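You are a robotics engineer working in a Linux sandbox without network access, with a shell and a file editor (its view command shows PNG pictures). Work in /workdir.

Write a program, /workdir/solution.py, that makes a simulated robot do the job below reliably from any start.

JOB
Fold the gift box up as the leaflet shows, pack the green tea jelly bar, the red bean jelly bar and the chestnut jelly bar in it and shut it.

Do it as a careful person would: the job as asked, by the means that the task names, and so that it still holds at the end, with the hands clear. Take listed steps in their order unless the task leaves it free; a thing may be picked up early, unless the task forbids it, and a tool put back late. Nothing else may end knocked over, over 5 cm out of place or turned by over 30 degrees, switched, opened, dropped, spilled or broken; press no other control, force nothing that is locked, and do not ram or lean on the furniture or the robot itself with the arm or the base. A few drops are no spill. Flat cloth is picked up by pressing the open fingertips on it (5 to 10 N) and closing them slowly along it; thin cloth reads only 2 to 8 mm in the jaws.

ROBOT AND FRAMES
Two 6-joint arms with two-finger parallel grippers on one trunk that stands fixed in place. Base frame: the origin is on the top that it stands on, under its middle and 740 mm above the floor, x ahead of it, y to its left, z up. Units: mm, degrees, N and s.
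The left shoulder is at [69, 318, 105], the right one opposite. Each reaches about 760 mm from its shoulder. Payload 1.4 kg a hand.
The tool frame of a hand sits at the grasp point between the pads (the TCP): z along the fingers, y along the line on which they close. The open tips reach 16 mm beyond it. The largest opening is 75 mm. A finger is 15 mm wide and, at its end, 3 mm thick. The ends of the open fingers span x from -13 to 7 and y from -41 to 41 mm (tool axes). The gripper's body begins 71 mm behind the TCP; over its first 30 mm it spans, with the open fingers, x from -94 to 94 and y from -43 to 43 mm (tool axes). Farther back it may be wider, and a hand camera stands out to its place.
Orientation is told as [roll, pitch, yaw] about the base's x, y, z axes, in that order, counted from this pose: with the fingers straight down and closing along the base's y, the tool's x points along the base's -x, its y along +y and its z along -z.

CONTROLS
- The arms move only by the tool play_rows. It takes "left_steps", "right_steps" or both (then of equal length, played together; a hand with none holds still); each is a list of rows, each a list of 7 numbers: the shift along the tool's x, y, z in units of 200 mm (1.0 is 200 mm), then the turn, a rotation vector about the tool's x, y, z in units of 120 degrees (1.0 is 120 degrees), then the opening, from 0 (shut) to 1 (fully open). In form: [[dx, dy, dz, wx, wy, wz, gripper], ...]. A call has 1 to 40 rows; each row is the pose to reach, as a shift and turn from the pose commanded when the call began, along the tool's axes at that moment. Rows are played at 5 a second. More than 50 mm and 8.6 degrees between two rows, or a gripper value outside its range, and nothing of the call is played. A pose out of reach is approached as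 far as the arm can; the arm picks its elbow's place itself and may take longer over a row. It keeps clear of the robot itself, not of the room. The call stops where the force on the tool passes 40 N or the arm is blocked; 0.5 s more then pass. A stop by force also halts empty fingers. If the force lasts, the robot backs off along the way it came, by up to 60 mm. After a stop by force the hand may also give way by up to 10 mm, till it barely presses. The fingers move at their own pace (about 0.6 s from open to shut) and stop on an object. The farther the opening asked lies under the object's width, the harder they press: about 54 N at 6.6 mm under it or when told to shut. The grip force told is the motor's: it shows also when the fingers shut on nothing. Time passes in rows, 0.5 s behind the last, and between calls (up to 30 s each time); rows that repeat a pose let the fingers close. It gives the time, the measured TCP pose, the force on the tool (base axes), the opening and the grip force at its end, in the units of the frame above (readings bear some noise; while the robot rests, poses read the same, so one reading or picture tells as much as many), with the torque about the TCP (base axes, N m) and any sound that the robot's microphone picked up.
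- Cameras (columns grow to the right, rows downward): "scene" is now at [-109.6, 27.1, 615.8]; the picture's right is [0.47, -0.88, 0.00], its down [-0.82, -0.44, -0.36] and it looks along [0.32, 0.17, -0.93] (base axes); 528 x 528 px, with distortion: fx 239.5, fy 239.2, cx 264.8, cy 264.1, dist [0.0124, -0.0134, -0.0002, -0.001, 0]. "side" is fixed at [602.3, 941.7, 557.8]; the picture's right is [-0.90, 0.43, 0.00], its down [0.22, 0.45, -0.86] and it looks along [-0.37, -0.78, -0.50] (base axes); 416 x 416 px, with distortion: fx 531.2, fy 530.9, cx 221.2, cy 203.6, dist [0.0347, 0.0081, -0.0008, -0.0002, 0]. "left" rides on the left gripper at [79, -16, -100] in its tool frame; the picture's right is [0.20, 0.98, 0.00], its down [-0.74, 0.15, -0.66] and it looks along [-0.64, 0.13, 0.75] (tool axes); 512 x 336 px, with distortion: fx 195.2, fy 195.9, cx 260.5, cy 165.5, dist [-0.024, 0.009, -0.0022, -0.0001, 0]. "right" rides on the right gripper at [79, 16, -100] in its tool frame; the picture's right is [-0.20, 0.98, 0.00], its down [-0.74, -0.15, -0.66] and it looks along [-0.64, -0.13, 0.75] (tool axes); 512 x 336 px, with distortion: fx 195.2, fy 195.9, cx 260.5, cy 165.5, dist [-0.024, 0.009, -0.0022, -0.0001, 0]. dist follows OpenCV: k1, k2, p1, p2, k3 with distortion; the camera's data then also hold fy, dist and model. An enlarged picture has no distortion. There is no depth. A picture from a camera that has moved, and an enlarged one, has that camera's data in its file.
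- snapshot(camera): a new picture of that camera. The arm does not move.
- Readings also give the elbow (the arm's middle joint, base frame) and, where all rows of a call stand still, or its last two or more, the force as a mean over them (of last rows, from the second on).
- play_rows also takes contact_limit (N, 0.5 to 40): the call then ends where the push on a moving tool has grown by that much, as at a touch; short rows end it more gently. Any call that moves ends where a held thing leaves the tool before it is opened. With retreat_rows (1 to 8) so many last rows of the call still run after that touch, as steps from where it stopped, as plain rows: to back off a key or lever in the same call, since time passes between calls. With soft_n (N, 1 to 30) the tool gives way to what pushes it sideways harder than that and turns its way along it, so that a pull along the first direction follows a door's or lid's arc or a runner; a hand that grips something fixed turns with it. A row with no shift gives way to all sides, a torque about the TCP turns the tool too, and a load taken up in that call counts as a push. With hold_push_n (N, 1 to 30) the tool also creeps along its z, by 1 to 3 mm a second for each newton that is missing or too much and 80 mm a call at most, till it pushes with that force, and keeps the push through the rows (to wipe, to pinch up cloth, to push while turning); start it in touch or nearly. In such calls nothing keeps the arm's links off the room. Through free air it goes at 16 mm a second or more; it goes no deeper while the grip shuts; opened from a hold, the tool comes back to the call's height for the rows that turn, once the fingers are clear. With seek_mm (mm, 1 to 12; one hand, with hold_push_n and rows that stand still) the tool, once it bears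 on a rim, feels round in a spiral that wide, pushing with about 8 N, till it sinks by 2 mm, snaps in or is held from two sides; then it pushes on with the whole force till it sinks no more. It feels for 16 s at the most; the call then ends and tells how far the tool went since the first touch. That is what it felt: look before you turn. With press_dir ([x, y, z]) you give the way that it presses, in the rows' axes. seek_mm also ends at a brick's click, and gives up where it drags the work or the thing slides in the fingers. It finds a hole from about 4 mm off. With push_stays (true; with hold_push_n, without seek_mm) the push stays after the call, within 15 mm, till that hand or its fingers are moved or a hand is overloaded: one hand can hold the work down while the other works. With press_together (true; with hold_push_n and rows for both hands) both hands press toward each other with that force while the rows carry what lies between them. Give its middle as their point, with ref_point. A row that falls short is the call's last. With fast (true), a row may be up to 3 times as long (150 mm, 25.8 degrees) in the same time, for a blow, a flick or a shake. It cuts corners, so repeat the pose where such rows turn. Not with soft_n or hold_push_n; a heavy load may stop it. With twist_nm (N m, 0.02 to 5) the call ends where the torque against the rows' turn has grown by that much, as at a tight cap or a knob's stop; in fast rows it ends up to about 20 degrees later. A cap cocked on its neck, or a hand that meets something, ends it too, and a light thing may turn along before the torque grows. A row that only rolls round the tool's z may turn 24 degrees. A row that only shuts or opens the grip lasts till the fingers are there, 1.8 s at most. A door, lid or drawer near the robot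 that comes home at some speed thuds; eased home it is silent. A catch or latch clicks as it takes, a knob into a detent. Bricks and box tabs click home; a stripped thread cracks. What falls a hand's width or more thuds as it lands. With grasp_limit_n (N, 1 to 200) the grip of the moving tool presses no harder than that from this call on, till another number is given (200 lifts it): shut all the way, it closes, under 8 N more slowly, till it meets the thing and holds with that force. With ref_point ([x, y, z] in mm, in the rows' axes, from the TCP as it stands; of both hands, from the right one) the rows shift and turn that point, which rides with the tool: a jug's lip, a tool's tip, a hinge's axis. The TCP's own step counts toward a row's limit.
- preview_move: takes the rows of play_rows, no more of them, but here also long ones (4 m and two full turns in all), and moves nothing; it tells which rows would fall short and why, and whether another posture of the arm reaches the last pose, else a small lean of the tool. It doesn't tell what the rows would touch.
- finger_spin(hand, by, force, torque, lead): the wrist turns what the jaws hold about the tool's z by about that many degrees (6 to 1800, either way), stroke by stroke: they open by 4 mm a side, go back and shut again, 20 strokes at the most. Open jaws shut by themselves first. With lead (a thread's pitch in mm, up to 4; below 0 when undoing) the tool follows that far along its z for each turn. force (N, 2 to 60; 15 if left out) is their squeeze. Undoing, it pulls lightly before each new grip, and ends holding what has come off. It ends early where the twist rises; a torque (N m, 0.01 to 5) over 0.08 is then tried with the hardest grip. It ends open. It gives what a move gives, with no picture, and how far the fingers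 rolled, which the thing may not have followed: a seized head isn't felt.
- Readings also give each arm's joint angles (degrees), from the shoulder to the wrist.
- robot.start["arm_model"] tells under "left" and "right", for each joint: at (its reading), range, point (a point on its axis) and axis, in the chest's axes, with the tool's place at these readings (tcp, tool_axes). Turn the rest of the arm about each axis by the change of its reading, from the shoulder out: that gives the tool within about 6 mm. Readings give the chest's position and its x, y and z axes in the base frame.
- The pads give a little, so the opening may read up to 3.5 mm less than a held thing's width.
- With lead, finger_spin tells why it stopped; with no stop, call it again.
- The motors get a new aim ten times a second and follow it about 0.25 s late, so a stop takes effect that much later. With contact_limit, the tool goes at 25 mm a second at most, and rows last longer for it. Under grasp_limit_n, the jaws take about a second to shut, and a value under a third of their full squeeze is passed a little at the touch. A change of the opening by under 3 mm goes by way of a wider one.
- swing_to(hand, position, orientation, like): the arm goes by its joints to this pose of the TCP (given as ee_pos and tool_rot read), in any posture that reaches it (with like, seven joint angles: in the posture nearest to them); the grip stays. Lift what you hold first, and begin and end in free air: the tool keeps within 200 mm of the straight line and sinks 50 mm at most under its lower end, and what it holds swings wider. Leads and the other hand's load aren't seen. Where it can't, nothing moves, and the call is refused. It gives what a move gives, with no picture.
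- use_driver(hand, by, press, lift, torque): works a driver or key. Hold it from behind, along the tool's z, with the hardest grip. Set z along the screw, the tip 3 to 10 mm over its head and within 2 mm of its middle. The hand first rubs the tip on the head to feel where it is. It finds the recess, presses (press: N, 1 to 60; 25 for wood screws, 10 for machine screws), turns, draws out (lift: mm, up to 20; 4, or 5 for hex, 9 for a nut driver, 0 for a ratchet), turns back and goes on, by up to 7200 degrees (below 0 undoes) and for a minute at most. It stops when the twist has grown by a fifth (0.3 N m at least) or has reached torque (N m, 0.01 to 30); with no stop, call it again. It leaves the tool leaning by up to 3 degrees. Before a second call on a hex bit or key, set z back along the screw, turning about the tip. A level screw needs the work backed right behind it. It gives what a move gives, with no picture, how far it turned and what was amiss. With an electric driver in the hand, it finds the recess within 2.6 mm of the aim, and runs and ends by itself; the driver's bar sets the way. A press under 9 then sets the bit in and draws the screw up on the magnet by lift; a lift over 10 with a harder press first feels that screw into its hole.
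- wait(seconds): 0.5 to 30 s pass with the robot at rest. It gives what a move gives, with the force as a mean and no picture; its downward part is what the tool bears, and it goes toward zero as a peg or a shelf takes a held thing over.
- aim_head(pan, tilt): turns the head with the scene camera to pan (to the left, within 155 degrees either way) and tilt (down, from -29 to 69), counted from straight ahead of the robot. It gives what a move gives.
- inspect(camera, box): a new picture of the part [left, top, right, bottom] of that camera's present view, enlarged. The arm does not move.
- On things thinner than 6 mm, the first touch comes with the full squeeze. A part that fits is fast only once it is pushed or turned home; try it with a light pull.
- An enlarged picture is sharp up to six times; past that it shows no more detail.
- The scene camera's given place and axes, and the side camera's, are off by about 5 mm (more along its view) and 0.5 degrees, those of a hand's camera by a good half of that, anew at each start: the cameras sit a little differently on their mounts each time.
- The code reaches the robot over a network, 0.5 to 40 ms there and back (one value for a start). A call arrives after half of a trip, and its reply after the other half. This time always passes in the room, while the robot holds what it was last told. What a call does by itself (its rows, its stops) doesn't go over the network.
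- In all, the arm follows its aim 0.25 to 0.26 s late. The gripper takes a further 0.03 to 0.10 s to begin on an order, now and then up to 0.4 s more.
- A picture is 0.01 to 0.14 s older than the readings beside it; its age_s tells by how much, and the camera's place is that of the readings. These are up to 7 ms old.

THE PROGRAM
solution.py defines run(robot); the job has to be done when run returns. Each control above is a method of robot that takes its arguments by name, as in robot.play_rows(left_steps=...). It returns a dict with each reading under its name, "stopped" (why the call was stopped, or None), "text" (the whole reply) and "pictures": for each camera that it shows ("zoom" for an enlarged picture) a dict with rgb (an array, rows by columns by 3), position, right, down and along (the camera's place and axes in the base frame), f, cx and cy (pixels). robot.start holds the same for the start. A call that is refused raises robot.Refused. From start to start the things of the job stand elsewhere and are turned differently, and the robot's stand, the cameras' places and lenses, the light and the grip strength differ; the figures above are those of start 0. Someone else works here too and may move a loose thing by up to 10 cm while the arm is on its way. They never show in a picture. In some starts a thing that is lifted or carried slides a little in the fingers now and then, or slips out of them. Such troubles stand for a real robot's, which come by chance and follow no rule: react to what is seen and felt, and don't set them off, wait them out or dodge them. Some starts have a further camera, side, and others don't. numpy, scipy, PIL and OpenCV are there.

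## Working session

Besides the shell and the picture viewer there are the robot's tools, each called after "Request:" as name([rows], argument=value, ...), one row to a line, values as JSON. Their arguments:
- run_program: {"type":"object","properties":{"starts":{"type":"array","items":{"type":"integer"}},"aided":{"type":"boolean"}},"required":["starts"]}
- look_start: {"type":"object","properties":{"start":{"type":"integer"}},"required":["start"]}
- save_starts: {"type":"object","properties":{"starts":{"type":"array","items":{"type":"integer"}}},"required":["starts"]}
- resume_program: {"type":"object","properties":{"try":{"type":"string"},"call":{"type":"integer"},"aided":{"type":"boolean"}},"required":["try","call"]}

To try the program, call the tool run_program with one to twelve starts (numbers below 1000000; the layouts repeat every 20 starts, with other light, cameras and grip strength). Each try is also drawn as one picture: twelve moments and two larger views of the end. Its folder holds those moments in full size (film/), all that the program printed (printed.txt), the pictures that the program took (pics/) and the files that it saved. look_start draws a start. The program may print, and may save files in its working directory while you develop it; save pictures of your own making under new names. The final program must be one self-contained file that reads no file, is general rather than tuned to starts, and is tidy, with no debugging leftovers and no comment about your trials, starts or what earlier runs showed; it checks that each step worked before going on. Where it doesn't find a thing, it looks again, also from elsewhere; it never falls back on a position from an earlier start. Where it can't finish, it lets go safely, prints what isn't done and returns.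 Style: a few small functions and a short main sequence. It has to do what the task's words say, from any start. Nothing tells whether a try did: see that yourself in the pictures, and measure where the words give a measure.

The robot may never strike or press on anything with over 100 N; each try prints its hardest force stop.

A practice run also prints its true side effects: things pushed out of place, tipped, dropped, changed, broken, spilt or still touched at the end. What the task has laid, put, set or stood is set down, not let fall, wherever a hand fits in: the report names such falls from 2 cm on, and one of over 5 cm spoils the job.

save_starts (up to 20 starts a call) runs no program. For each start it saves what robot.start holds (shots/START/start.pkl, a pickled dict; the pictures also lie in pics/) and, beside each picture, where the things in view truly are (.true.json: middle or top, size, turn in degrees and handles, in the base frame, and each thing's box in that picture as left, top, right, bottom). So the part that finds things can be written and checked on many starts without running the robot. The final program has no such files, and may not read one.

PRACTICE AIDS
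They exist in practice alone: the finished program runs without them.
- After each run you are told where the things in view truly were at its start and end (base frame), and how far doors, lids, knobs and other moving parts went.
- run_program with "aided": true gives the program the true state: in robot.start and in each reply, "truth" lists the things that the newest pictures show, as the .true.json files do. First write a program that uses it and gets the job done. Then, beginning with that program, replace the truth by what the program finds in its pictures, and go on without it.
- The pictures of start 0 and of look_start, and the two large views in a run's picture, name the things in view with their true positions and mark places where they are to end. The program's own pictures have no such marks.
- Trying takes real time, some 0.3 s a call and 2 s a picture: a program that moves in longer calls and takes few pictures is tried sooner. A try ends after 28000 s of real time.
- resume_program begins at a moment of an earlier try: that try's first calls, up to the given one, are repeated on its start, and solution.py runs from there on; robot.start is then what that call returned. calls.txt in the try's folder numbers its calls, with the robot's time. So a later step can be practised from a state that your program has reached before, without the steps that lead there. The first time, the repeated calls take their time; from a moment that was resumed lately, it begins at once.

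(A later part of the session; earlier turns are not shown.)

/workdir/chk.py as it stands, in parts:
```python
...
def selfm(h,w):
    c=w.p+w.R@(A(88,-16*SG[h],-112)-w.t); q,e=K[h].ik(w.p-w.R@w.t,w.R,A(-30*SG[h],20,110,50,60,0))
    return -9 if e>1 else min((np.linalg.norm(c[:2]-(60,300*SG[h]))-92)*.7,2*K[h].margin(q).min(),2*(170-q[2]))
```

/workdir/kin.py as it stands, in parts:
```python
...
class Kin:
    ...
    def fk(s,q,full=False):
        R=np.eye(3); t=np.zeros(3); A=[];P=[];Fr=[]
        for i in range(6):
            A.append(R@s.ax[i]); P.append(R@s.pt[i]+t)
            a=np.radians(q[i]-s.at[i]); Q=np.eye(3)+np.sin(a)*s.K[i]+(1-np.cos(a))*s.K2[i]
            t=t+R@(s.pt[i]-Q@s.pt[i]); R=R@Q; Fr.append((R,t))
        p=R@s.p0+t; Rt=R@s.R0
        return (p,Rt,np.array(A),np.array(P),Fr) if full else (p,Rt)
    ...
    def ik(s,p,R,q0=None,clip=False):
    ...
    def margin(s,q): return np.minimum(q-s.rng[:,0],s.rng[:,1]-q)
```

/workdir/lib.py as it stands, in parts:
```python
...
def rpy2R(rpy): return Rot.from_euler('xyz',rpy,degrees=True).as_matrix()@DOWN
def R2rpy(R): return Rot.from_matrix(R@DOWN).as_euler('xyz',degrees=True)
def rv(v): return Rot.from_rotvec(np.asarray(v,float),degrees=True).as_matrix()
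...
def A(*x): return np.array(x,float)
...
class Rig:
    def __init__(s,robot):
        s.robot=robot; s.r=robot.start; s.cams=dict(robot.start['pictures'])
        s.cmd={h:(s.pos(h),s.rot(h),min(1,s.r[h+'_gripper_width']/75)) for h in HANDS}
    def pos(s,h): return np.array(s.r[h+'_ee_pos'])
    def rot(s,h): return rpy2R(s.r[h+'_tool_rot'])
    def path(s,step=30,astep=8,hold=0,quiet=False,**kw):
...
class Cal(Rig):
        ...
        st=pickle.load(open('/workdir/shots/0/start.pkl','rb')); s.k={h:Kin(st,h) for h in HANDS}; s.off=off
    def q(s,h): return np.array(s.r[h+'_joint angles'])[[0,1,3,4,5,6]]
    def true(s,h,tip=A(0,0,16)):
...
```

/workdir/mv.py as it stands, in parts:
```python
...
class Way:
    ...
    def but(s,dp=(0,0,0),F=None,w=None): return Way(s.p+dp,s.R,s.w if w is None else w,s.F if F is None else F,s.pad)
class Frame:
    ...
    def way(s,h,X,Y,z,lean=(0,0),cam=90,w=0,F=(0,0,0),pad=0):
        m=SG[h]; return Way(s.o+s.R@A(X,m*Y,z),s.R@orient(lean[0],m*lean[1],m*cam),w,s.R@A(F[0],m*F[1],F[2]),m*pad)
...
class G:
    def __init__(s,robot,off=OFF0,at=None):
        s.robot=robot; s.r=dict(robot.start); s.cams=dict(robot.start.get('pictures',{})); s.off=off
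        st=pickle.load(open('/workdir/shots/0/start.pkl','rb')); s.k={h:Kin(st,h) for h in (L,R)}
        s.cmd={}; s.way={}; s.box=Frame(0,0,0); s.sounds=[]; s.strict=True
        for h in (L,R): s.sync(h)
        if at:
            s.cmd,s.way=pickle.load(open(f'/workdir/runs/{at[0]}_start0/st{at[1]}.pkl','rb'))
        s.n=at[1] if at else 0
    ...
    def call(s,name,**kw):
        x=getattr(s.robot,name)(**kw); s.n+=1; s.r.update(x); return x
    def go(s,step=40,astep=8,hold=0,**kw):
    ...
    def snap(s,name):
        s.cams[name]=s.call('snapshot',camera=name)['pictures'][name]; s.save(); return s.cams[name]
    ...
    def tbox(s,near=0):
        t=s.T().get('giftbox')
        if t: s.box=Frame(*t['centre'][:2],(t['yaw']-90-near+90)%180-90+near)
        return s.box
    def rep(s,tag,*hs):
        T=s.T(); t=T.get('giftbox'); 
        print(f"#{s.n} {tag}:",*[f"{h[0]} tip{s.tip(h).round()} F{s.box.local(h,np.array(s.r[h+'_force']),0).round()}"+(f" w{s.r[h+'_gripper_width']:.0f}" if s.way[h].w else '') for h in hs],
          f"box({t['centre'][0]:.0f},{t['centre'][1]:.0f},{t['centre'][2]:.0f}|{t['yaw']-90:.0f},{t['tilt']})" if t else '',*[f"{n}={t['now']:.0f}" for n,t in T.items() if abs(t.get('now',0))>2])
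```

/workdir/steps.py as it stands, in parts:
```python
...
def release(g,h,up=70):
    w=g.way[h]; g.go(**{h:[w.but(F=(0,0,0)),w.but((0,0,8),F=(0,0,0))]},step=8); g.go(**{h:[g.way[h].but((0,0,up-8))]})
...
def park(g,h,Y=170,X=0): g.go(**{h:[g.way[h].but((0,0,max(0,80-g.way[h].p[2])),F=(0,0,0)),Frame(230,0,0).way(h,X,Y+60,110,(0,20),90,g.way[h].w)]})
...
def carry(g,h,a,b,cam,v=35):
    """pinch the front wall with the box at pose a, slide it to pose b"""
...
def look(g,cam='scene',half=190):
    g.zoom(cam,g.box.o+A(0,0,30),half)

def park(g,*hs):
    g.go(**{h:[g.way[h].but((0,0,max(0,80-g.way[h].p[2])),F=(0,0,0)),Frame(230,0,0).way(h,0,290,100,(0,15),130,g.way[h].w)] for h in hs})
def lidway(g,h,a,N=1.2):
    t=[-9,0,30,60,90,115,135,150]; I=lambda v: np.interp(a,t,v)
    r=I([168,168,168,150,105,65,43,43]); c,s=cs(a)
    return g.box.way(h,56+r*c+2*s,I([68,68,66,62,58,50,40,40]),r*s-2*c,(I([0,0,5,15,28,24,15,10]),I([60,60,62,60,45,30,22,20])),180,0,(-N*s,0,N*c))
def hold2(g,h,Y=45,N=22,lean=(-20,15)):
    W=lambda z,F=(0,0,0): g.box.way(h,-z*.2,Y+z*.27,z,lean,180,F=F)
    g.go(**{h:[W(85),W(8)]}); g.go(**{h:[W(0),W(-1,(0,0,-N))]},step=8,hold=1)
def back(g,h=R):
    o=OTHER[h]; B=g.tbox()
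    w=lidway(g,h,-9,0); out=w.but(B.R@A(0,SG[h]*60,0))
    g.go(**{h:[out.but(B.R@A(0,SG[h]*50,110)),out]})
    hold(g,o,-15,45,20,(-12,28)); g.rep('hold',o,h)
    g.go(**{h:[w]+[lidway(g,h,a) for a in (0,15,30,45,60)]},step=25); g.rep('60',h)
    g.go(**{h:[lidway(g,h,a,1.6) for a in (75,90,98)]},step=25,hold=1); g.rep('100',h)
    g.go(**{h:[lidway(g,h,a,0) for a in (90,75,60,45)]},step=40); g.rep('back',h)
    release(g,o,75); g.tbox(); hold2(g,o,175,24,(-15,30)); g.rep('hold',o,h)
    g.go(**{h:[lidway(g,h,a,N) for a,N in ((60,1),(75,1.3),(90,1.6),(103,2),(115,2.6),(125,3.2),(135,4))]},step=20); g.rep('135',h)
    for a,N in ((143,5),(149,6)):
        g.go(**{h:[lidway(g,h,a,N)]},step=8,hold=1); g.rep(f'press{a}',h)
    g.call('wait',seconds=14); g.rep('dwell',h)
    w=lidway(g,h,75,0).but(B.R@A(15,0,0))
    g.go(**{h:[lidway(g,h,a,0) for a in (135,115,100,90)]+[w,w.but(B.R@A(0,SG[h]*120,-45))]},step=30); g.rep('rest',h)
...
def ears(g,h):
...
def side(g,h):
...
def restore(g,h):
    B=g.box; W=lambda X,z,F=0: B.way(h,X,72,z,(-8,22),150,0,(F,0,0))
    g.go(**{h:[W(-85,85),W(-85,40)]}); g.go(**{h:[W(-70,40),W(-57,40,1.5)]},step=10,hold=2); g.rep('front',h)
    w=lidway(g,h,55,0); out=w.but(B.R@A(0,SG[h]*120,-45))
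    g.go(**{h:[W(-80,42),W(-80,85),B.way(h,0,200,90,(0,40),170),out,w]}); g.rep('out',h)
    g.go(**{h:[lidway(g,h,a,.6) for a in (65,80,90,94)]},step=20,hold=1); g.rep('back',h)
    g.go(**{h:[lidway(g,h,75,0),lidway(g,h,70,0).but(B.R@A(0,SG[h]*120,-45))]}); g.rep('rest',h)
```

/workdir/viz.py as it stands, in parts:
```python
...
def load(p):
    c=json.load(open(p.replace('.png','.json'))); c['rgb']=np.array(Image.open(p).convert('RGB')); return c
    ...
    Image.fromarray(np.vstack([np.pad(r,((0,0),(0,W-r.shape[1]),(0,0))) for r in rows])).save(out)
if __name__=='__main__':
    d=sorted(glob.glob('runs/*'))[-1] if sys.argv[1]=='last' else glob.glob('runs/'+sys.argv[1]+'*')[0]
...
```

```bash
cd /workdir; python3 - <<'E'
s=open('steps.py').read()
s=s.replace("""def hold2(g,h,Y=45,N=22,lean=(-20,15)):
    W=lambda z,F=(0,0,0): g.box.way(h,-z*.2,Y+z*.27,z,lean,180,F=F)""","""def hold2(g,h,Y=45,N=22,lean=(-20,15)):
    W=lambda z,F=(0,0,0): g.box.way(h,-z*.2,Y+z*.27,z,lean,180 if Y<100 else 135,F=F)""")
s=s.replace("    release(g,o,75); g.tbox(); hold2(g,o,175,24,(-15,30)); g.rep('hold',o,h)\n","    release(g,o,75); back2(g,h)\ndef back2(g,h=R):\n    o=OTHER[h]; B=g.tbox(); hold2(g,o,175,24,(-15,30)); g.rep('hold',o,h)\n")
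open('steps.py','w').write(s)
E
cat > solution.py <<'E'
import sys; sys.path.insert(0,'/workdir')
from steps import *
def run(robot):
    g=G(robot,at=('041',58)); g.snap('scene'); back2(g)
    release(g,L,85); B=g.tbox()
    a=(*B.o[:2],B.yaw+180); carry(g,L,a,(272,0,180),-90,-35); look(g); g.tbox()
    hold2(g,L,150,24,(-15,30))
    ears(g,R); release(g,L); look(g); g.tbox(); park(g,L); hold2(g,R,160,24,(-15,30)); ears(g,L); release(g,R,85); g.rep('end'); look(g); g.tbox()
    park(g,L); hold2(g,R); g.rep('hold',R); restore(g,L); side(g,L)
E
```

```text
(no output)
```

Request:
resume_program(try="041_start0", call=58, aided=true)

```text
start 0: the program crashed; ended at 106 s after 2 calls; force stops 0; side effects: gift flap is still touched; picture: runs/042_start0/film.png
truly, at the start (base frame, mm): gift box middle [205.0, 98.0, 1.0], turned 85.0 degrees; green tea jelly bar middle [217.0, 413.0, 13.0], turned 3.0 degrees; gift box inside top [201.0, 98.0, 2.0], turned 85.0 degrees; red bean jelly bar middle [217.0, 485.0, 13.0], turned -4.0 degrees; chestnut jelly bar middle [217.0, 557.0, 13.0], turned 2.0 degrees; sweets tray middle [217.0, 485.0, 6.0], turned 0.0 degrees; gift box left front ear middle [275.0, -26.0, 1.0], turned to -0.0 degrees (shut 90.0, open 0.0); gift box left inner wall middle [190.0, -80.0, 1.0], turned to 0.0 degrees (shut 90.0, open 0.0); gift box left wall top middle [192.0, -52.0, 1.0], turned to 0.0 degrees (shut 90.0, open 0.0); gift box left outer wall middle [195.0, -24.0, 1.0], turned to -0.0 degrees (shut 90.0, open 0.0); gift box right inner wall middle [221.0, 275.0, 1.0], turned to 0.0 degrees (shut 90.0, open 0.0); gift box right wall top middle [218.0, 248.0, 1.0], turned to 0.0 degrees (shut 90.0,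 open 0.0); gift box left back ear middle [115.0, -13.0, 1.0], turned to 0.0 degrees (shut 90.0, open 0.0); gift box front wall middle [287.0, 91.0, 1.0], turned to 0.0 degrees (shut 90.0, open 0.0); gift box right outer wall middle [216.0, 219.0, 1.0], turned to 0.0 degrees (shut 90.0, open 0.0); gift box right back ear middle [135.0, 222.0, 1.0], turned to 0.0 degrees (shut 90.0, open 0.0)
truly, at the end (base frame, mm): gift box middle [244.0, -1.0, 1.0], turned -89.0 degrees; green tea jelly bar middle [217.0, 413.0, 13.0], turned 3.0 degrees; gift box inside top [248.0, -1.0, 2.0], turned -89.0 degrees; red bean jelly bar middle [217.0, 485.0, 13.0], turned -4.0 degrees; chestnut jelly bar middle [217.0, 557.0, 13.0], turned 2.0 degrees; gift box right lid wing middle [366.0, -106.0, 89.0], turned to 0.1 degrees (shut 90.0, open 0.0); gift box tuck flap middle [408.0, 1.0, 151.0], turned to -0.6 degrees (shut 90.0, open 0.0); gift box lid middle [363.0, 0.0, 87.0], turned to 1.9 degrees (shut 90.0, open 0.0); gift box left inner wall middle [243.0, 177.0, 1.0], turned to -0.0 degrees (shut 90.0, open 0.0); gift box left wall top middle [243.0, 149.0, 1.0], turned to 0.0 degrees (shut 90.0, open 0.0); gift box left front ear middle [181.0, 115.0, 25.0], turned to -15.7 degrees (shut 90.0, open 0.0); gift box left outer wall middle [243.0, 121.0, 1.0], turned to 0.2 degrees (shut 90.0, open 0.0); gift box right back ear middle [316.0, -118.0, 21.0], turned to 0.2 degrees (shut 90.0, open 0.0); gift box left back ear middle [314.0, 118.0, 21.0], turned to 0.2 degrees (shut 90.0, open 0.0); gift box back wall middle [316.0, 0.0, 22.0], turned to 53.0 degrees (shut 90.0, open 0.0); gift box left lid wing middle [363.0, 107.0, 89.0], turned to 0.1 degrees (shut 90.0,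 open 0.0)
truly, parts that move: gift box left front ear turns from 90 (shut) to 0 (open) degrees: -0 at the start, -32.7 to -0 on the way, -15.7 at the end; gift box left inner wall turns from 90 (shut) to 0 (open) degrees: 0 at the start, 0 to 0 on the way, -0 at the end; gift box left wall top turns from 90 (shut) to 0 (open) degrees: 0 at the start, 0 to 0 on the way, 0 at the end; gift box left outer wall turns from 90 (shut) to 0 (open) degrees: -0 at the start, -0 to 0.3 on the way, 0.2 at the end; gift box right inner wall turns from 90 (shut) to 0 (open) degrees: 0 at the start, 0 to 0 on the way, 0 at the end; gift box right wall top turns from 90 (shut) to 0 (open) degrees: 0 at the start, 0 to 0 on the way, 0 at the end; gift box left back ear turns from 90 (shut) to 0 (open) degrees: 0 at the start, 0 to 0.2 on the way, 0.2 at the end; gift box front wall turns from 90 (shut) to 0 (open) degrees: 0 at the start, 0 to 151 on the way, 90.1 at the end
!! ["left hand out of reach, approached as far as the arm can: row 8 (row 8: the arm would meet the robot's body; short by 26.0 mm and 0.0 degrees)"] None
#60 STOP: l tip[-16. 198.  85.] F[-1.  0. -1.] r tip[163.  69. 112.] F[-1. -0.  1.] box(244,-1,1|-179,0) Rfrontear=-16 back=53
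Traceback (most recent call last):
  File "solution.py", line 4, in run
    g=G(robot,at=('041',58)); g.snap('scene'); back2(g)
                                               ~~~~~^^^
  File "/workdir/steps.py", line 67, in back2
    o=OTHER[h]; B=g.tbox(); hold2(g,o,175,24,(-15,30)); g.rep('hold',o,h)
                            ~~~~~^^^^^^^^^^^^^^^^^^^^^
  File "/workdir/steps.py", line 56, in hold2
    g.go(**{h:[W(85),W(8)]}); g.go(**{h:[W(0),W(-1,(0,0,-N))]},step=8,hold=1)
    ~~~~^^^^^^^^^^^^^^^^^^^^
  File "/workdir/mv.py", line 74, in go
    if s.strict: s.rep('STOP',L,R); raise SystemError('stop')
                                    ^^^^^^^^^^^^^^^^^^^^^^^^^
SystemError: stop
```

```bash
cd /workdir; cat > t7.py <<'E'
from chk import *
B=Frame(240,0,0)
for Y in (150,160,175):
  for lean in ((-15,30),(-10,25),(0,25)):
    print(Y,lean,[ (c,round(min(selfm(L,B.way(L,-z*.2,Y+z*.27,z,lean,c)) for z in (0,40,85)))) for c in (50,70,90,170,180,190,200,210)])
E
python3 t7.py
```

```text
150 (-15, 30) [(50, 17), (70, 23), (90, 22), (170, -7), (180, 1), (190, 11), (200, 20), (210, 29)]
150 (-10, 25) [(50, 31), (70, 37), (90, 26), (170, 0), (180, 9), (190, 19), (200, 29), (210, 39)]
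150 (0, 25) [(50, 41), (70, 51), (90, 39), (170, 7), (180, 15), (190, 24), (200, 35), (210, 45)]
160 (-15, 30) [(50, 16), (70, 22), (90, 23), (170, -13), (180, -5), (190, 4), (200, 14), (210, 23)]
160 (-10, 25) [(50, 29), (70, 35), (90, 27), (170, -6), (180, 3), (190, 12), (200, 22), (210, 32)]
160 (0, 25) [(50, 34), (70, 48), (90, 39), (170, 2), (180, 10), (190, 19), (200, 29), (210, 40)]
175 (-15, 30) [(50, 15), (70, 20), (90, 25), (170, -21), (180, -14), (190, -5), (200, 4), (210, 14)]
175 (-10, 25) [(50, 27), (70, 33), (90, 29), (170, -14), (180, -6), (190, 4), (200, 13), (210, 24)]
175 (0, 25) [(50, 23), (70, 43), (90, 41), (170, -5), (180, 2), (190, 11), (200, 21), (210, 32)]
```

```bash
cd /workdir; python3 - <<'E'
s=open('steps.py').read()
s=s.replace("z,lean,180 if Y<100 else 135,F=F)","z,lean if Y<100 else (-3,27),180 if Y<100 else 197,F=F)").replace("g.box.way(h,-z*.2,Y+z*.27","g.box.way(h,-z*.2*(Y<100),Y+z*.27")
open('steps.py','w').write(s)
E
```

```text
(no output)
```

Request:
resume_program(try="041_start0", call=58, aided=true)

```text
start 0: the program crashed; ended at 134 s after 9 calls; force stops 0; side effects: gift left inner is still touched; picture: runs/043_start0/film.png
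truly, at the start (base frame, mm): gift box middle [205.0, 98.0, 1.0], turned 85.0 degrees; green tea jelly bar middle [217.0, 413.0, 13.0], turned 3.0 degrees; gift box inside top [201.0, 98.0, 2.0], turned 85.0 degrees; red bean jelly bar middle [217.0, 485.0, 13.0], turned -4.0 degrees; chestnut jelly bar middle [217.0, 557.0, 13.0], turned 2.0 degrees; sweets tray middle [217.0, 485.0, 6.0], turned 0.0 degrees; gift box left front ear middle [275.0, -26.0, 1.0], turned to -0.0 degrees (shut 90.0, open 0.0); gift box left inner wall middle [190.0, -80.0, 1.0], turned to 0.0 degrees (shut 90.0, open 0.0); gift box left wall top middle [192.0, -52.0, 1.0], turned to 0.0 degrees (shut 90.0, open 0.0); gift box left outer wall middle [195.0, -24.0, 1.0], turned to -0.0 degrees (shut 90.0, open 0.0); gift box right inner wall middle [221.0, 275.0, 1.0], turned to 0.0 degrees (shut 90.0, open 0.0); gift box right wall top middle [218.0, 248.0, 1.0], turned to 0.0 degrees (shut 90.0, open 0.0); gift box left back ear middle [115.0, -13.0, 1.0], turned to 0.0 degrees (shut 90.0, open 0.0); gift box front wall middle [287.0, 91.0, 1.0], turned to 0.0 degrees (shut 90.0, open 0.0); gift box right outer wall middle [216.0, 219.0, 1.0], turned to 0.0 degrees (shut 90.0, open 0.0); gift box right back ear middle [135.0, 222.0, 1.0], turned to 0.0 degrees (shut 90.0, open 0.0)
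truly, at the end (base frame, mm): gift box middle [244.0, -1.0, 1.0], turned -89.0 degrees; green tea jelly bar middle [217.0, 413.0, 13.0], turned 3.0 degrees; gift box inside top [248.0, -1.0, 2.0], turned -89.0 degrees; red bean jelly bar middle [217.0, 485.0, 13.0], turned -4.0 degrees; chestnut jelly bar middle [217.0, 557.0, 13.0], turned 2.0 degrees; gift box left inner wall middle [242.0, 177.0, 1.0], turned to 0.9 degrees (shut 90.0, open 0.0); gift box left wall top middle [243.0, 150.0, 1.0], turned to -0.2 degrees (shut 90.0, open 0.0); gift box left outer wall middle [243.0, 121.0, 1.0], turned to -0.7 degrees (shut 90.0, open 0.0); gift box right lid wing middle [301.0, -107.0, 110.0], turned to 0.1 degrees (shut 90.0, open 0.0); gift box left back ear middle [303.0, 117.0, 26.0], turned to -8.4 degrees (shut 90.0, open 0.0); gift box left front ear middle [180.0, 116.0, 26.0], turned to -15.7 degrees (shut 90.0, open 0.0); gift box right back ear middle [305.0, -118.0, 25.0], turned to -8.4 degrees (shut 90.0, open 0.0); gift box left lid wing middle [299.0, 106.0, 111.0], turned to 0.1 degrees (shut 90.0, open 0.0); gift box right inner wall middle [246.0, -179.0, 1.0], turned to -0.0 degrees (shut 90.0, open 0.0); gift box right wall top middle [246.0, -151.0, 1.0], turned to -0.0 degrees (shut 90.0, open 0.0); gift box right outer wall middle [245.0, -123.0, 1.0], turned to 0.2 degrees (shut 90.0, open 0.0)
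truly, parts that move: gift box left front ear turns from 90 (shut) to 0 (open) degrees: -0 at the start, -15.7 to -0 on the way, -15.7 at the end; gift box left inner wall turns from 90 (shut) to 0 (open) degrees: 0 at the start, 0 to 0.9 on the way, 0.9 at the end; gift box left wall top turns from 90 (shut) to 0 (open) degrees: 0 at the start, -0.4 to 0 on the way, -0.2 at the end; gift box left outer wall turns from 90 (shut) to 0 (open) degrees: -0 at the start, -0.7 to 0.2 on the way, -0.7 at the end; gift box right inner wall turns from 90 (shut) to 0 (open) degrees: 0 at the start, 0 to 0 on the way, -0 at the end; gift box right wall top turns from 90 (shut) to 0 (open) degrees: 0 at the start, 0 to 0 on the way, -0 at the end; gift box left back ear turns from 90 (shut) to 0 (open) degrees: 0 at the start, -22 to 0.2 on the way, -8.4 at the end; gift box front wall turns from 90 (shut) to 0 (open) degrees: 0 at the start, 0 to 90.1 on the way, 90 at the end
#62 hold: l tip[ -2. 180.  -5.] F[-1.  1. 23.] r tip[163.  69. 112.] F[-1.  0. -0.] box(244,-1,1|-179,0) Rfrontear=-16 back=53
#63 135: r tip[ 9. 47. 34.] F[3. 1. 3.] box(244,-1,1|-179,0) back=141 lid=6 Rfrontear=-16 front=90
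#64 press143: r tip[ 6. 47. 29.] F[ 1. -0.  3.] box(244,-1,1|-179,0) back=145 lid=9 Rbackear=-7 Lbackear=-7 front=90 Rfrontear=-16
#65 press149: r tip[ 4. 47. 26.] F[0. 0. 6.] box(244,-1,1|-179,0) back=148 lid=12 Rbackear=-12 Lbackear=-12 front=90 Rfrontear=-16
#66 dwell: r tip[ 3. 47. 25.] F[ 1. -0.  4.] box(244,-1,1|-179,0) back=150 lid=8 Lbackear=-22 Rbackear=-22 front=90 Rfrontear=-16
IK! right [ 354.1 -179.1   77.6] [ -1.2  39.2  80.8  90.1  39.9 -13.7] 0
IK! right [ 354.1 -179.1   77.6] [ -1.2  39.2  80.8  90.1  39.9 -13.7] 0
!! ['right hand out of reach, approached as far as the arm can: row 13 (row 13: joint 4 at its end (1 is at the shoulder); short by 18.0 mm and 0.0 degrees)'] None
#67 STOP: l tip[ -2. 180.  -5.] F[-1.  0. 25.] r tip[106. 163.  84.] F[ 1. -0.  1.] box(244,-1,1|-179,0) Rbackear=-8 Rfrontear=-16 Lbackear=-8
Traceback (most recent call last):
  File "solution.py", line 4, in run
    g=G(robot,at=('041',58)); g.snap('scene'); back2(g)
                                               ~~~~~^^^
  File "/workdir/steps.py", line 73, in back2
    g.go(**{h:[lidway(g,h,a,0) for a in (135,115,100,90)]+[w,w.but(B.R@A(0,SG[h]*120,-45))]},step=30); g.rep('rest',h)
    ~~~~^^^^^^^^^^^^^^^^^^^^^^^^^^^^^^^^^^^^^^^^^^^^^^^^^^^^^^^^^^^^^^^^^^^^^^^^^^^^^^^^^^^^^^^^^^^^^
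  File "/workdir/mv.py", line 74, in go
    if s.strict: s.rep('STOP',L,R); raise SystemError('stop')
                                    ^^^^^^^^^^^^^^^^^^^^^^^^^
SystemError: stop
```

```bash
cd /workdir; ls runs; ls runs/035_start0; cat t6.py | head -40; cat grip.py
```

```text
002_start0
003_start0
004_start0
005_start0
006_start0
007_start0
008_start0
009_start0
010_start0
011_start0
012_start0
013_start0
014_start0
015_start0
016_start0
017_start0
018_start0
019_start0
020_start0
021_start0
022_start0
023_start0
024_start0
025_start0
026_start0
027_start0
028_start0
029_start0
030_start0
031_start0
032_start0
033_start0
034_start0
035_start0
036_start0
037_start0
038_start0
039_start0
040_start0
041_start0
042_start0
043_start0
calls.txt
film
film.png
pics
prev.pkl
printed.txt
solution.py
st1.pkl
from chk import *
import re, collections
out=pickle.load(open('runs/035_start0/prev.pkl','rb'))
print(collections.Counter(re.sub(r'[\d.]+','#',t)[:170] for _,t in out).most_common(9))
def geo(h,w):
    q,e=K[h].ik(w.p-w.R@w.t,w.R,A(-30*SG[h],20,110,50,60,0)); J=K[h].fk(q,True)[3]; p=w.p-w.R@w.t
    return dict(cam=p+w.R@A(88,-16*SG[h],-112),j=J,q=q,body=p+w.R@A(-44,0,-86),mot=p+w.R@A(-44,0,-140),j5=p+w.R@A(-44,0,-185),p=p)
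def seg(P,a,b): t=np.clip((P-a)@(b-a)/((b-a)@(b-a)),0,1); return np.linalg.norm(P-a-t*(b-a))
rows=[]
for W,t in out[:260]:
    G_=geo(R,W[R]); c=G_['cam']; J=G_['j']
    rows.append((round(seg(c,A(60,-300,0),A(60,-300,90))),round(seg(c,J[1],J[2])),round(seg(G_['j5'],J[1],J[2])),round(c[2]),round(G_['q'][2]),'body' in t or 'itself' in t,t[:0]))
print(J[:3])
rows.sort()
print([r[:5] for r in rows if r[5]]); print([r[:5] for r in rows if not r[5]][:40])
rows=[]
for W,t in out[260:]:
    a,b=geo(L,W[L]),geo(R,W[R]); n=np.linalg.norm
    P=lambda g:[g['body'],g['mot'],g['j5'],g['j'][3],g['j'][4]]
    d=min((n(x-y),i,j) for i,x in enumerate(P(a)) for j,y in enumerate(P(b)))
    rows.append((round(d[0]),d[1],d[2],round(n(a['cam']-b['cam'])),'other' in t))
rows.sort(); print([r[:4] for r in rows if r[4]][-25:]); print([r[:4] for r in rows if not r[4]][:25])
import numpy as np
def boxpts(x,y,z,d=6):
    g=[np.linspace(a,b,max(2,int(abs(b-a)/d)+1)) for a,b in (x,y,z)]
    P=np.stack(np.meshgrid(*g,indexing='ij'),-1); m=np.zeros(P.shape[:3],bool); m[[0,-1]]=1; m[:,[0,-1]]=1; m[:,:,[0,-1]]=1
    return P[m]
def cloud(h,w=0):
    """named point sets in the tool frame (TCP origin)"""
    C={}
    for n,s in (('f+',1),('f-',-1)):
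        P=[]
        for z in np.arange(16,-72,-3.):
            x0=np.interp(-z,[-16,20,45,55,71],[-10,-42,-75,-92,-92]); t=np.interp(-z,[-16,50,71],[3,24,24]); x1=np.interp(-z,[-16,0,71],[4,6,6])
            P.append(boxpts((x0,x1),(s*w/2,s*(w/2+t)),(z,z),4))
        C[n]=np.vstack(P)
    C['body']=boxpts((-94,4),(-43,43),(-101,-71))
    a=np.linspace(0,6.28,30); C['motor']=np.vstack([np.c_[-44+31*np.cos(a),31*np.sin(a),a*0+z] for z in np.arange(-101,-230,-8)])
    y=-16 if h=='left' else 16
    C['cam']=np.vstack([boxpts((72,104),(y-15,y+15),(-128,-96)),boxpts((-10,75),(y-6,y+6),(-130,-112))])
    return C
```

```bash
cd /workdir; cat > dry.py <<'E'
"""dry run: python3 dry.py [x y yaw] -> warns about joint limits / self collision along the commanded rows"""
import sys,pickle,re,runpy,inspect,io,contextlib,os
import numpy as np
from lib import *
from kin import Kin
SG={'left':1,'right':-1}
def margins(K,q):
    """smallest margins: joints (deg), camera-own base (mm), arm-arm (mm)"""
    out={}; P={}
    for h in q:
        p,R,_,J,_=K[h].fk(q[h],True); c=p+R@A(88,-16*SG[h],-112); m=K[h].margin(q[h])
        out[f'{h[0]}J{m.argmin()+1}']=m.min()*2; out[h[0]+'elbow']=2*(165-q[h][2]); out[h[0]+'cam']=np.linalg.norm(c[:2]-(60,300*SG[h]))-105
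        out[h[0]+'pole']=np.linalg.norm(c[:2])-70
        P[h]=np.array([p+R@A(-44,0,z) for z in (-86,-140,-185)]+[J[3],J[4]]+[c])
    D=np.linalg.norm(P['left'][:,None]-P['right'],axis=-1); D[5]+=30; D[:,5]+=30; out['arms']=D.min()-110
    return out
class Fake:
    class Refused(Exception): pass
    def __init__(s,box,cmd=None,start=0):
        s.start=pickle.load(open(f'/workdir/shots/{start}/start.pkl','rb')); s.K={h:Kin(s.start,h) for h in SG}; s.box=box; s.t=0; s.n=0
        s.q={h:np.array(s.start[h+'_joint angles'])[[0,1,3,4,5,6]] for h in SG}; s.w={h:75. for h in SG}
        s.c={h:(np.array(s.start[h+'_ee_pos']),rpy2R(s.start[h+'_tool_rot'])) for h in SG}
        if cmd:
            s.c=dict(cmd)
            for h in SG: s.q[h]=s.K[h].ik(*cmd[h],A(-30*SG[h],20,110,50,60,0))[0]
        s.start.update(s.reply())
    def reply(s):
        r=dict(stopped=None,text='',clock=s.t,truth=[dict(name='gift box',centre=[*s.box[:2],1],yaw=s.box[2]+90,tilt=0)])
        for h in SG: r.update({h+'_ee_pos':s.c[h][0],h+'_tool_rot':R2rpy(s.c[h][1]),h+'_joint angles':np.insert(s.q[h],2,0),h+'_force':[0,0,0],h+'_gripper_width':s.w[h]})
        return r
    def play_rows(s,**kw):
        c0=dict(s.c); n=len(kw.get('left_steps') or kw['right_steps']); worst={}
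        for i in range(n):
            for h in SG:
                if kw.get(h+'_steps'):
                    r=np.array(kw[h+'_steps'][i]); p,R=c0[h]; s.c[h]=(p+R@r[:3]*200,R@rv(r[3:6]*120)); s.w[h]=r[6]*75
                    s.q[h],e=s.K[h].ik(*s.c[h],s.q[h])
                    if e>1: worst[h+'IK']=(-e,i)
            for k,v in margins(s.K,s.q).items():
                if v<worst.get(k,(6,))[0]: worst[k]=(round(v),i+1)
        s.t+=n*.2+.5; s.n+=1
        if worst: print('WARN',[f'{f.function}:{f.lineno}' for f in inspect.stack()[3:5]],n,'rows',worst,file=sys.stderr)
        return s.reply()
    def wait(s,seconds): s.t+=seconds; return s.reply()
    def aim_head(s,**k): return s.reply()
    def snapshot(s,camera): return dict(pictures={camera:s.start['pictures'][camera]})
    def inspect(s,camera,box): return dict(pictures={'zoom':s.start['pictures'][camera]})
if __name__=='__main__':
    box=[float(x) for x in sys.argv[1:4]] or [270,0,180]
    m=re.search(r"at=\('(\d+)',(\d+)\)",open('solution.py').read())
    f=Fake(box,pickle.load(open(f'runs/{m[1]}_start0/st{m[2]}.pkl','rb'))[0] if m else None)
    run=runpy.run_path('solution.py')['run']; os.makedirs('tmp/dry',exist_ok=True); os.chdir('tmp/dry')
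    with contextlib.redirect_stdout(io.StringIO()): run(f)
    print('sim s',round(f.t),'calls',f.n)
E
sed -i 's/+\[w,w.but(B.R@A(0,SG\[h\]\*120,-45))\]},step=30)/+[w,B.way(h,50,185,90,(15,40),180)]},step=30)/' steps.py
python3 - <<'E'
s=open('/workdir/steps.py').read()
s=s.replace("out=w.but(B.R@A(0,SG[h]*120,-45))\n","out=B.way(h,110,175,115,(8,55),180)\n").replace("lidway(g,h,70,0).but(B.R@A(0,SG[h]*120,-45))]","B.way(h,80,180,105,(15,48),180)]")
open('/workdir/steps.py','w').write(s)
E
cat > solution.py <<'E'
import sys; sys.path.insert(0,'/workdir')
from steps import *
def run(robot):
    g=G(robot,at=('043',66)); g.snap('scene'); B=g.tbox(); h=R
    w=lidway(g,h,75,0).but(B.R@A(15,0,0))
    g.go(**{h:[lidway(g,h,a,0) for a in (135,115,100,90)]+[w,B.way(h,50,185,90,(15,40),180)]},step=30); g.rep('rest',h)
    release(g,L,85); B=g.tbox()
    a=(*B.o[:2],B.yaw+180); carry(g,L,a,(272,0,180),-90,-35); look(g); g.tbox()
    hold2(g,L,150,24,(-15,30))
    ears(g,R); release(g,L); look(g); g.tbox(); park(g,L); hold2(g,R,160,24,(-15,30)); ears(g,L); release(g,R,85); g.rep('end'); look(g); g.tbox()
    park(g,L); hold2(g,R); g.rep('hold',R); restore(g,L); side(g,L)
E
python3 dry.py 268 0 180; python3 dry.py 244 0 180 2>&1 | head -3
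```

```text
Traceback (most recent call last):
  File "/workdir/dry.py", line 51, in <module>
    f=Fake(box,pickle.load(open(f'runs/{m[1]}_start0/st{m[2]}.pkl','rb'))[0] if m else None)Traceback (most recent call last):
  File "/workdir/dry.py", line 51, in <module>
    f=Fake(box,pickle.load(open(f'runs/{m[1]}_start0/st{m[2]}.pkl','rb'))[0] if m else None)
                           ~~~~^^^^^^^^^^^^^^^^^^^^^^^^^^^^^^^^^^^^^^^^^
FileNotFoundError: [Errno 2] No such file or directory: 'runs/043_start0/st66.pkl'
```

```bash
cd /workdir; cp runs/043_start0/st65.pkl runs/043_start0/st66.pkl; sed -i 's/x=getattr(s.robot,name)(\*\*kw); s.n+=1; s.r.update(x); return x/x=getattr(s.robot,name)(**kw); s.n+=1; s.r.update(x); s.save(); return x/' mv.py; python3 dry.py 268 0 180; python3 dry.py 244 0 180 2>&1 | head -3
```

```text
sim s 132 calls 55
WARN ['ears:81', 'run:10'] 8 rows {'relbow': (-6, 7)}
WARN ['ears:82', 'run:10'] 7 rows {'relbow': (2, 1)}
WARN ['ears:84', 'run:10'] 7 rows {'rcam': (-29, 2)}WARN ['ears:81', 'run:10'] 8 rows {'relbow': (-3, 7)}
WARN ['ears:84', 'run:10'] 7 rows {'rcam': (-11, 2)}
WARN ['park:49', 'run:10'] 11 rows {'lcam': (-9, 7)}
WARN ['ears:81', 'run:10'] 13 rows {'lcam': (-65, 5), 'lelbow': (-1, 12)}
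WARN ['ears:84', 'run:10'] 7 rows {'lcam': (-12, 2)}
WARN ['restore:121', 'run:11'] 8 rows {'lcam': (-36, 3)}
WARN ['restore:123', 'run:11'] 13 rows {'lcam': (4, 6)}
WARN ['restore:125', 'run:11'] 6 rows {'lJ4': (4, 6)}
```

```bash
cd /workdir; cat > t8.py <<'E'
from chk import *
out=pickle.load(open('runs/035_start0/prev.pkl','rb'))
def seg(P,a,b): t=np.clip((P-a)@(b-a)/((b-a)@(b-a)),0,1); return np.linalg.norm(P-a-t*(b-a))
rows=[]
for W,t in out[:260]:
    w=W[R]; q,e=K[R].ik(w.p-w.R@w.t,w.R,A(30,20,110,50,60,0)); J=K[R].fk(q,True)[3]; c=w.p-w.R@w.t+w.R@A(88,16,-112)
    rows.append((round(np.linalg.norm(c[:2]-(60,-300))),round(c[2]),round(seg(c,J[1],J[2])),round(q[2]),int('body' in t or 'itself' in t)))
rows.sort(); print([r for r in rows if r[0]<125 or r[4]]); print(J)
E
python3 t8.py
```

```text
[(6, 42, 65, 167, 1), (6, 91, 26, 153, 1), (12, 132, 10, 146, 1), (16, 129, 11, 149, 1), (18, 126, 13, 146, 1), (22, 144, 30, 143, 1), (25, 118, 24, 146, 1), (25, 124, 20, 147, 1), (30, 149, 38, 143, 1), (31, 92, 29, 154, 1), (33, 81, 52, 159, 1), (34, 129, 28, 145, 1), (35, 104, 25, 152, 1), (36, 16, 92, 171, 1), (36, 149, 38, 140, 1), (40, 19, 102, 166, 1), (42, 191, 61, 132, 0), (44, 101, 37, 155, 1), (46, 104, 38, 153, 1), (47, 34, 79, 168, 1), (49, 79, 45, 158, 1), (50, 57, 57, 165, 1), (50, 147, 52, 150, 1), (51, 126, 41, 146, 1), (52, 49, 65, 160, 1), (52, 122, 39, 141, 1), (53, 154, 53, 137, 1), (54, 82, 58, 159, 1), (55, 72, 68, 163, 1), (56, 108, 53, 156, 1), (56, 109, 37, 146, 1), (56, 169, 62, 135, 0), (57, 173, 72, 135, 0), (59, 73, 71, 167, 1), (60, 114, 41, 145, 1), (61, 72, 60, 160, 1), (61, 102, 46, 150, 1), (61, 109, 45, 148, 1), (62, 116, 64, 162, 1), (62, 153, 67, 147, 0), (62, 165, 64, 151, 0), (64, 111, 55, 162, 1), (66, 125, 53, 144, 1), (67, 97, 52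, 151, 1), (67, 134, 57, 146, 0), (67, 135, 57, 138, 1), (69, 29, 92, 169, 1), (69, 152, 73, 148, 0), (70, 77, 57, 146, 1), (70, 106, 51, 149, 1), (70, 157, 77, 142, 0), (70, 169, 80, 143, 0), (71, 98, 53, 144, 1), (71, 100, 52, 145, 1), (72, 177, 69, 136, 0), (73, 45, 87, 167, 0), (73, 154, 74, 145, 0), (74, 57, 73, 164, 1), (74, 87, 57, 161, 1), (75, 110, 57, 144, 1), (76, 90, 59, 145, 1), (76, 115, 57, 142, 1), (77, 106, 59, 140, 1), (77, 112, 63, 151, 0), (77, 147, 74, 158, 0), (78, 131, 66, 143, 0), (78, 167, 83, 150, 0), (79, 109, 59, 146, 1), (80, 113, 76, 155, 1), (81, 46, 88, 165, 0), (81, 67, 74, 154, 0), (81, 86, 65, 149, 1), (82, 205, 93, 132, 0), (83, 124, 71, 143, 0), (84, 39, 92, 165, 1), (84, 139, 84, 149, 0), (85, 61, 84, 159, 0), (85, 109, 68, 140, 0), (85, 127, 78, 150, 0), (85, 136, 73, 139, 0), (86, 133, 73, 145, 0), (86, 166, 87, 142, 0), (86, 174, 94, 132, 0), (87, 27, 103, 167, 0), (87, 79, 81, 161, 1), (87, 125, 81, 151, 0), (88, 75, 75, 149, 1), (88, 201, 92, 150, 0), (89, 60, 88, 157, 1), (91, 90, 72, 149, 0), (91, 148, 84, 134, 0), (92, 104, 75, 151, 0), (92, 124, 84, 146, 0), (92, 195, 84, 124, 0), (93, 120, 74, 145, 0), (93, 125, 75, 144, 0), (94, 115, 81, 145, 0), (95, 50, 102, 168, 0), (95, 56, 92, 162, 0), (95, 75, 83, 151, 0), (95, 87, 77, 147, 0), (95, 125, 83, 147, 0), (95, 139, 84, 140, 0), (95, 169, 103, 138, 0), (96, 122, 85, 142, 0), (97, 104, 78, 146, 0), (98, 98, 79, 147, 0), (98, 154, 85, 130, 0), (98, 163, 102, 150, 0), (98, 206, 99, 127, 0), (99, 55, 101, 169, 1), (99, 149, 102, 160, 0), (99, 229, 101, 123, 0), (100, 50, 97, 148, 0), (100, 70, 98, 168, 0), (100, 146, 97, 136, 0), (101, 149, 96, 143, 0), (101, 151, 103, 145, 0), (103, 108, 88, 141, 0), (103, 138, 85, 142, 0), (104, 80, 90, 149, 0), (104, 134, 91, 137, 0), (104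, 146, 96, 144, 0), (105, 64, 94, 156, 1), (105, 80, 105, 166, 1), (105, 88, 89, 156, 0), (105, 189, 97, 125, 0), (106, 82, 90, 155, 0), (106, 113, 92, 147, 0), (106, 156, 102, 135, 0), (106, 169, 96, 130, 0), (107, 124, 104, 158, 0), (108, 68, 96, 144, 0), (108, 221, 121, 131, 0), (109, 60, 101, 162, 0), (109, 121, 102, 153, 0), (110, 149, 100, 133, 0), (111, 115, 93, 133, 0), (111, 126, 101, 149, 0), (112, 137, 102, 142, 0), (113, 183, 113, 126, 0), (115, 117, 106, 153, 0), (115, 126, 100, 140, 0), (115, 172, 122, 152, 0), (116, 111, 98, 140, 0), (116, 163, 117, 155, 0), (117, 116, 99, 132, 0), (118, 53, 112, 156, 0), (119, 152, 87, 123, 0), (120, 156, 116, 138, 0), (122, 87, 105, 138, 0), (122, 100, 111, 162, 0), (122, 115, 110, 157, 0), (122, 144, 111, 131, 0), (122, 154, 115, 142, 0), (123, 11, 140, 149, 0), (123, 69, 110, 152, 0), (123, 129, 114, 147, 0), (124, 61, 113, 157, 0), (124, 79, 107, 159, 0), (124, 125, 109, 136, 0)]
[[  60.  -300.1   64. ]
 [  80.  -300.9  104.9]
 [  43.  -299.4  366.3]
 [ 289.5 -309.6  313.5]
 [ 324.2 -311.1  237.1]
 [ 283.8 -290.   210.2]]
```

```bash
cd /workdir; python3 - <<'E'
s=open('dry.py').read()
s=s.replace("out[h[0]+'cam']=np.linalg.norm(c[:2]-(60,300*SG[h]))-105","out[h[0]+'cam']=min(seg(c,J[1],J[2])-70,np.linalg.norm(c-(60,300*SG[h],70))-98)")
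s=s.replace("def margins","def seg(P,a,b): t=np.clip((P-a)@(b-a)/((b-a)@(b-a)),0,1); return np.linalg.norm(P-a-t*(b-a))\ndef margins")
s=s.replace("(6,))","(3,))")
open('dry.py','w').write(s)
s=open('steps.py').read()
s=s.replace("Frame(230,0,0).way(h,0,290,100,(0,15),130,g.way[h].w)","Frame(230,0,0).way(h,50,250,110,(0,15),150,g.way[h].w)")
open('steps.py','w').write(s)
E
python3 dry.py 268 0 180 2>&1
```

```text
WARN ['ears:81', 'run:10'] 8 rows {'relbow': (-3, 7)}
WARN ['ears:84', 'run:10'] 7 rows {'rcam': (2, 2)}
WARN ['ears:81', 'run:10'] 11 rows {'lelbow': (-1, 10)}
WARN ['ears:84', 'run:10'] 7 rows {'lcam': (0, 2)}
sim s 132 calls 55
```

Request:
resume_program(try="043_start0", call=66, aided=true)

```text
start 0: the program ran to its end; ended at 268 s after 69 calls; force stops 0; side effects: gift is still touched; picture: runs/044_start0/film.png
truly, at the start (base frame, mm): gift box middle [205.0, 98.0, 1.0], turned 85.0 degrees; green tea jelly bar middle [217.0, 413.0, 13.0], turned 3.0 degrees; gift box inside top [201.0, 98.0, 2.0], turned 85.0 degrees; red bean jelly bar middle [217.0, 485.0, 13.0], turned -4.0 degrees; chestnut jelly bar middle [217.0, 557.0, 13.0], turned 2.0 degrees; sweets tray middle [217.0, 485.0, 6.0], turned 0.0 degrees; gift box left front ear middle [275.0, -26.0, 1.0], turned to -0.0 degrees (shut 90.0, open 0.0); gift box left inner wall middle [190.0, -80.0, 1.0], turned to 0.0 degrees (shut 90.0, open 0.0); gift box left wall top middle [192.0, -52.0, 1.0], turned to 0.0 degrees (shut 90.0, open 0.0); gift box left outer wall middle [195.0, -24.0, 1.0], turned to -0.0 degrees (shut 90.0, open 0.0); gift box right inner wall middle [221.0, 275.0, 1.0], turned to 0.0 degrees (shut 90.0, open 0.0); gift box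 right wall top middle [218.0, 248.0, 1.0], turned to 0.0 degrees (shut 90.0, open 0.0); gift box left back ear middle [115.0, -13.0, 1.0], turned to 0.0 degrees (shut 90.0, open 0.0); gift box front wall middle [287.0, 91.0, 1.0], turned to 0.0 degrees (shut 90.0, open 0.0); gift box right outer wall middle [216.0, 219.0, 1.0], turned to 0.0 degrees (shut 90.0, open 0.0); gift box right back ear middle [135.0, 222.0, 1.0], turned to 0.0 degrees (shut 90.0, open 0.0)
truly, at the end (base frame, mm): gift box middle [265.0, -42.0, 1.0], turned -90.0 degrees; green tea jelly bar middle [217.0, 413.0, 13.0], turned 3.0 degrees; gift box inside top [269.0, -42.0, 2.0], turned -90.0 degrees; red bean jelly bar middle [217.0, 485.0, 13.0], turned -4.0 degrees; chestnut jelly bar middle [217.0, 557.0, 13.0], turned 2.0 degrees; gift box right front ear middle [234.0, -136.0, 25.0], turned to 89.7 degrees (shut 90.0, open 0.0); gift box right back ear middle [300.0, -136.0, 28.0], turned to 88.8 degrees (shut 90.0, open 0.0); gift box front wall middle [209.0, -42.0, 27.0], turned to 90.2 degrees (shut 90.0, open 0.0); gift box right outer wall middle [266.0, -164.0, 1.0], turned to 0.2 degrees (shut 90.0, open 0.0); gift box left front ear middle [233.0, 52.0, 25.0], turned to 87.9 degrees (shut 90.0, open 0.0); gift box back wall middle [324.0, -41.0, 27.0], turned to 84.6 degrees (shut 90.0, open 0.0); gift box right wall top middle [266.0, -192.0, 1.0], turned to -0.9 degrees (shut 90.0, open 0.0); gift box left back ear middle [299.0, 53.0, 28.0], turned to 87.1 degrees (shut 90.0, open 0.0); gift box left lid wing middle [330.0, 65.0, 110.0], turned to -1.0 degrees (shut 90.0, open 0.0); gift box left outer wall middle [264.0, 80.0, 1.0], turned to 0.0 degrees (shut 90.0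, open 0.0); gift box left wall top middle [264.0, 108.0, 1.0], turned to 0.4 degrees (shut 90.0, open 0.0)
truly, parts that move: gift box left front ear turns from 90 (shut) to 0 (open) degrees: -0 at the start, -15.7 to 147.7 on the way, 87.9 at the end; gift box left inner wall turns from 90 (shut) to 0 (open) degrees: 0 at the start, 0 to 1.4 on the way, 0.5 at the end; gift box left wall top turns from 90 (shut) to 0 (open) degrees: 0 at the start, -1.3 to 0.4 on the way, 0.4 at the end; gift box left outer wall turns from 90 (shut) to 0 (open) degrees: -0 at the start, -0.7 to 0.5 on the way, 0 at the end; gift box right inner wall turns from 90 (shut) to 0 (open) degrees: 0 at the start, -0.1 to 1.6 on the way, 0.8 at the end; gift box right wall top turns from 90 (shut) to 0 (open) degrees: 0 at the start, -1.2 to 0.1 on the way, -0.9 at the end; gift box left back ear turns from 90 (shut) to 0 (open) degrees: 0 at the start, -22 to 146.4 on the way, 87.1 at the end; gift box front wall turns from 90 (shut) to 0 (open) degrees: 0 at the start, 0 to 91.8 on the way, 90.2 at the end
ar=118 Lfrontear=90 Lbackear=89
#101 both: l tip[ 1. 60. 18.] F[-1.  1. -1.] w60 box(265,-42,1|-180,0) Rbackear=146 Rfrontear=148 Lfrontear=90 Lbackear=89 back=78 front=85
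#102 up: l tip[-1. 70. 65.] F[ 0. -1. -0.] w30 box(265,-42,1|-180,0) Rfrontear=88 Rbackear=87 Lfrontear=90 Lbackear=89 front=74
#104 end: box(265,-42,1|-180,0) Rfrontear=88 Rbackear=87 Lfrontear=90 Lbackear=89
#108 hold: r tip[-7. 50. -6.] F[ 0. -1. 19.] box(265,-42,1|-180,0) Lfrontear=90 Lbackear=89 front=74 back=73 Rfrontear=88 Rbackear=87
#110 front: l tip[-61.  72.  41.] F[-2. -0.  1.] box(266,-42,1|-180,0) Lfrontear=90 Rfrontear=88 front=92 Lbackear=89 back=73 Rbackear=87
#111 out: l tip[144.  65. 124.] F[-3. -0. -1.] box(266,-42,1|-180,0) Lfrontear=90 front=91 Lbackear=89 back=73
#112 back: l tip[69. 57. 92.] F[5. 1. 0.] box(265,-42,1|-180,0) Lfrontear=90 Lbackear=89 front=91 lid=4 back=84 Rbackear=87
#113 rest: l tip[ 81. 179. 103.] F[ 0.  1. -0.] box(265,-42,1|-180,0) Lfrontear=90 Lbackear=89 front=91 back=85 Rbackear=87
#115 table: l tip[ -0. 216.  -5.] F[-0.  0.  5.] box(265,-42,1|-180,0) Lfrontear=90 Lbackear=89 front=91 back=85 Rfrontear=88
#116 edge: l tip[  0. 203.  -4.] F[-1.  6.  3.] box(265,-42,1|-180,0) Lfrontear=90 Lbackear=89 front=91 back=85 Rbackear=87 Rfrontear=88
#117 lift: l tip[  7. 169.  41.] F[-0.  1. -0.] box(265,-42,1|-180,0) Lfrontear=90 Lbackear=89 front=91 back=85 Rbackear=87 Rfrontear=88
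#118 lift: l tip[  7. 159.  55.] F[-1.  1. -0.] box(265,-42,1|-180,0) Lfrontear=90 Lbackear=89 front=91 back=85 Rbackear=87 Rfrontear=88
#119 set: l tip[ -1. 215.   1.] F[-1. -2.  1.] box(265,-42,1|-180,0) Lfrontear=90 Lbackear=89 front=91 back=85
#120 raise: l tip[ -1. 136.  82.] F[ 2.  0. -1.] box(265,-42,1|-180,0) Lfrontear=90 Lbackear=89 front=91 back=85 Rfrontear=88 Rbackear=87
#123 raise: l tip[-12.  77.  90.] F[-0. -0.  0.] box(265,-42,1|-180,0) Lfrontear=90 Lbackear=89 front=91 Rfrontear=88 back=85 Rbackear=87
#125 roll90: l tip[-18.  71.  41.] F[-0.  0.  0.] w42 box(265,-42,1|-180,0) Rfrontear=88 Lfrontear=90 Rbackear=87 Lbackear=89 front=91 back=85
#128 roll150: l tip[-11.  73.  21.] F[-0.  0.  1.] w22 box(265,-42,1|-180,0) Rfrontear=89 Lfrontear=90 Rbackear=87 Lbackear=89 front=91 back=85
#130 pinch: l tip[-10.  92.  17.] F[0. 2. 0.] box(265,-42,1|-180,0) Rfrontear=91 Rbackear=87 Lfrontear=90 Lbackear=89 front=90 back=85
#133 rest: l tip[-36.  94.  85.] F[ 0.  0. -1.] w30 box(265,-42,1|-180,0) Lfrontear=90 Lbackear=89 front=90 Rfrontear=88 back=85 Rbackear=87
```

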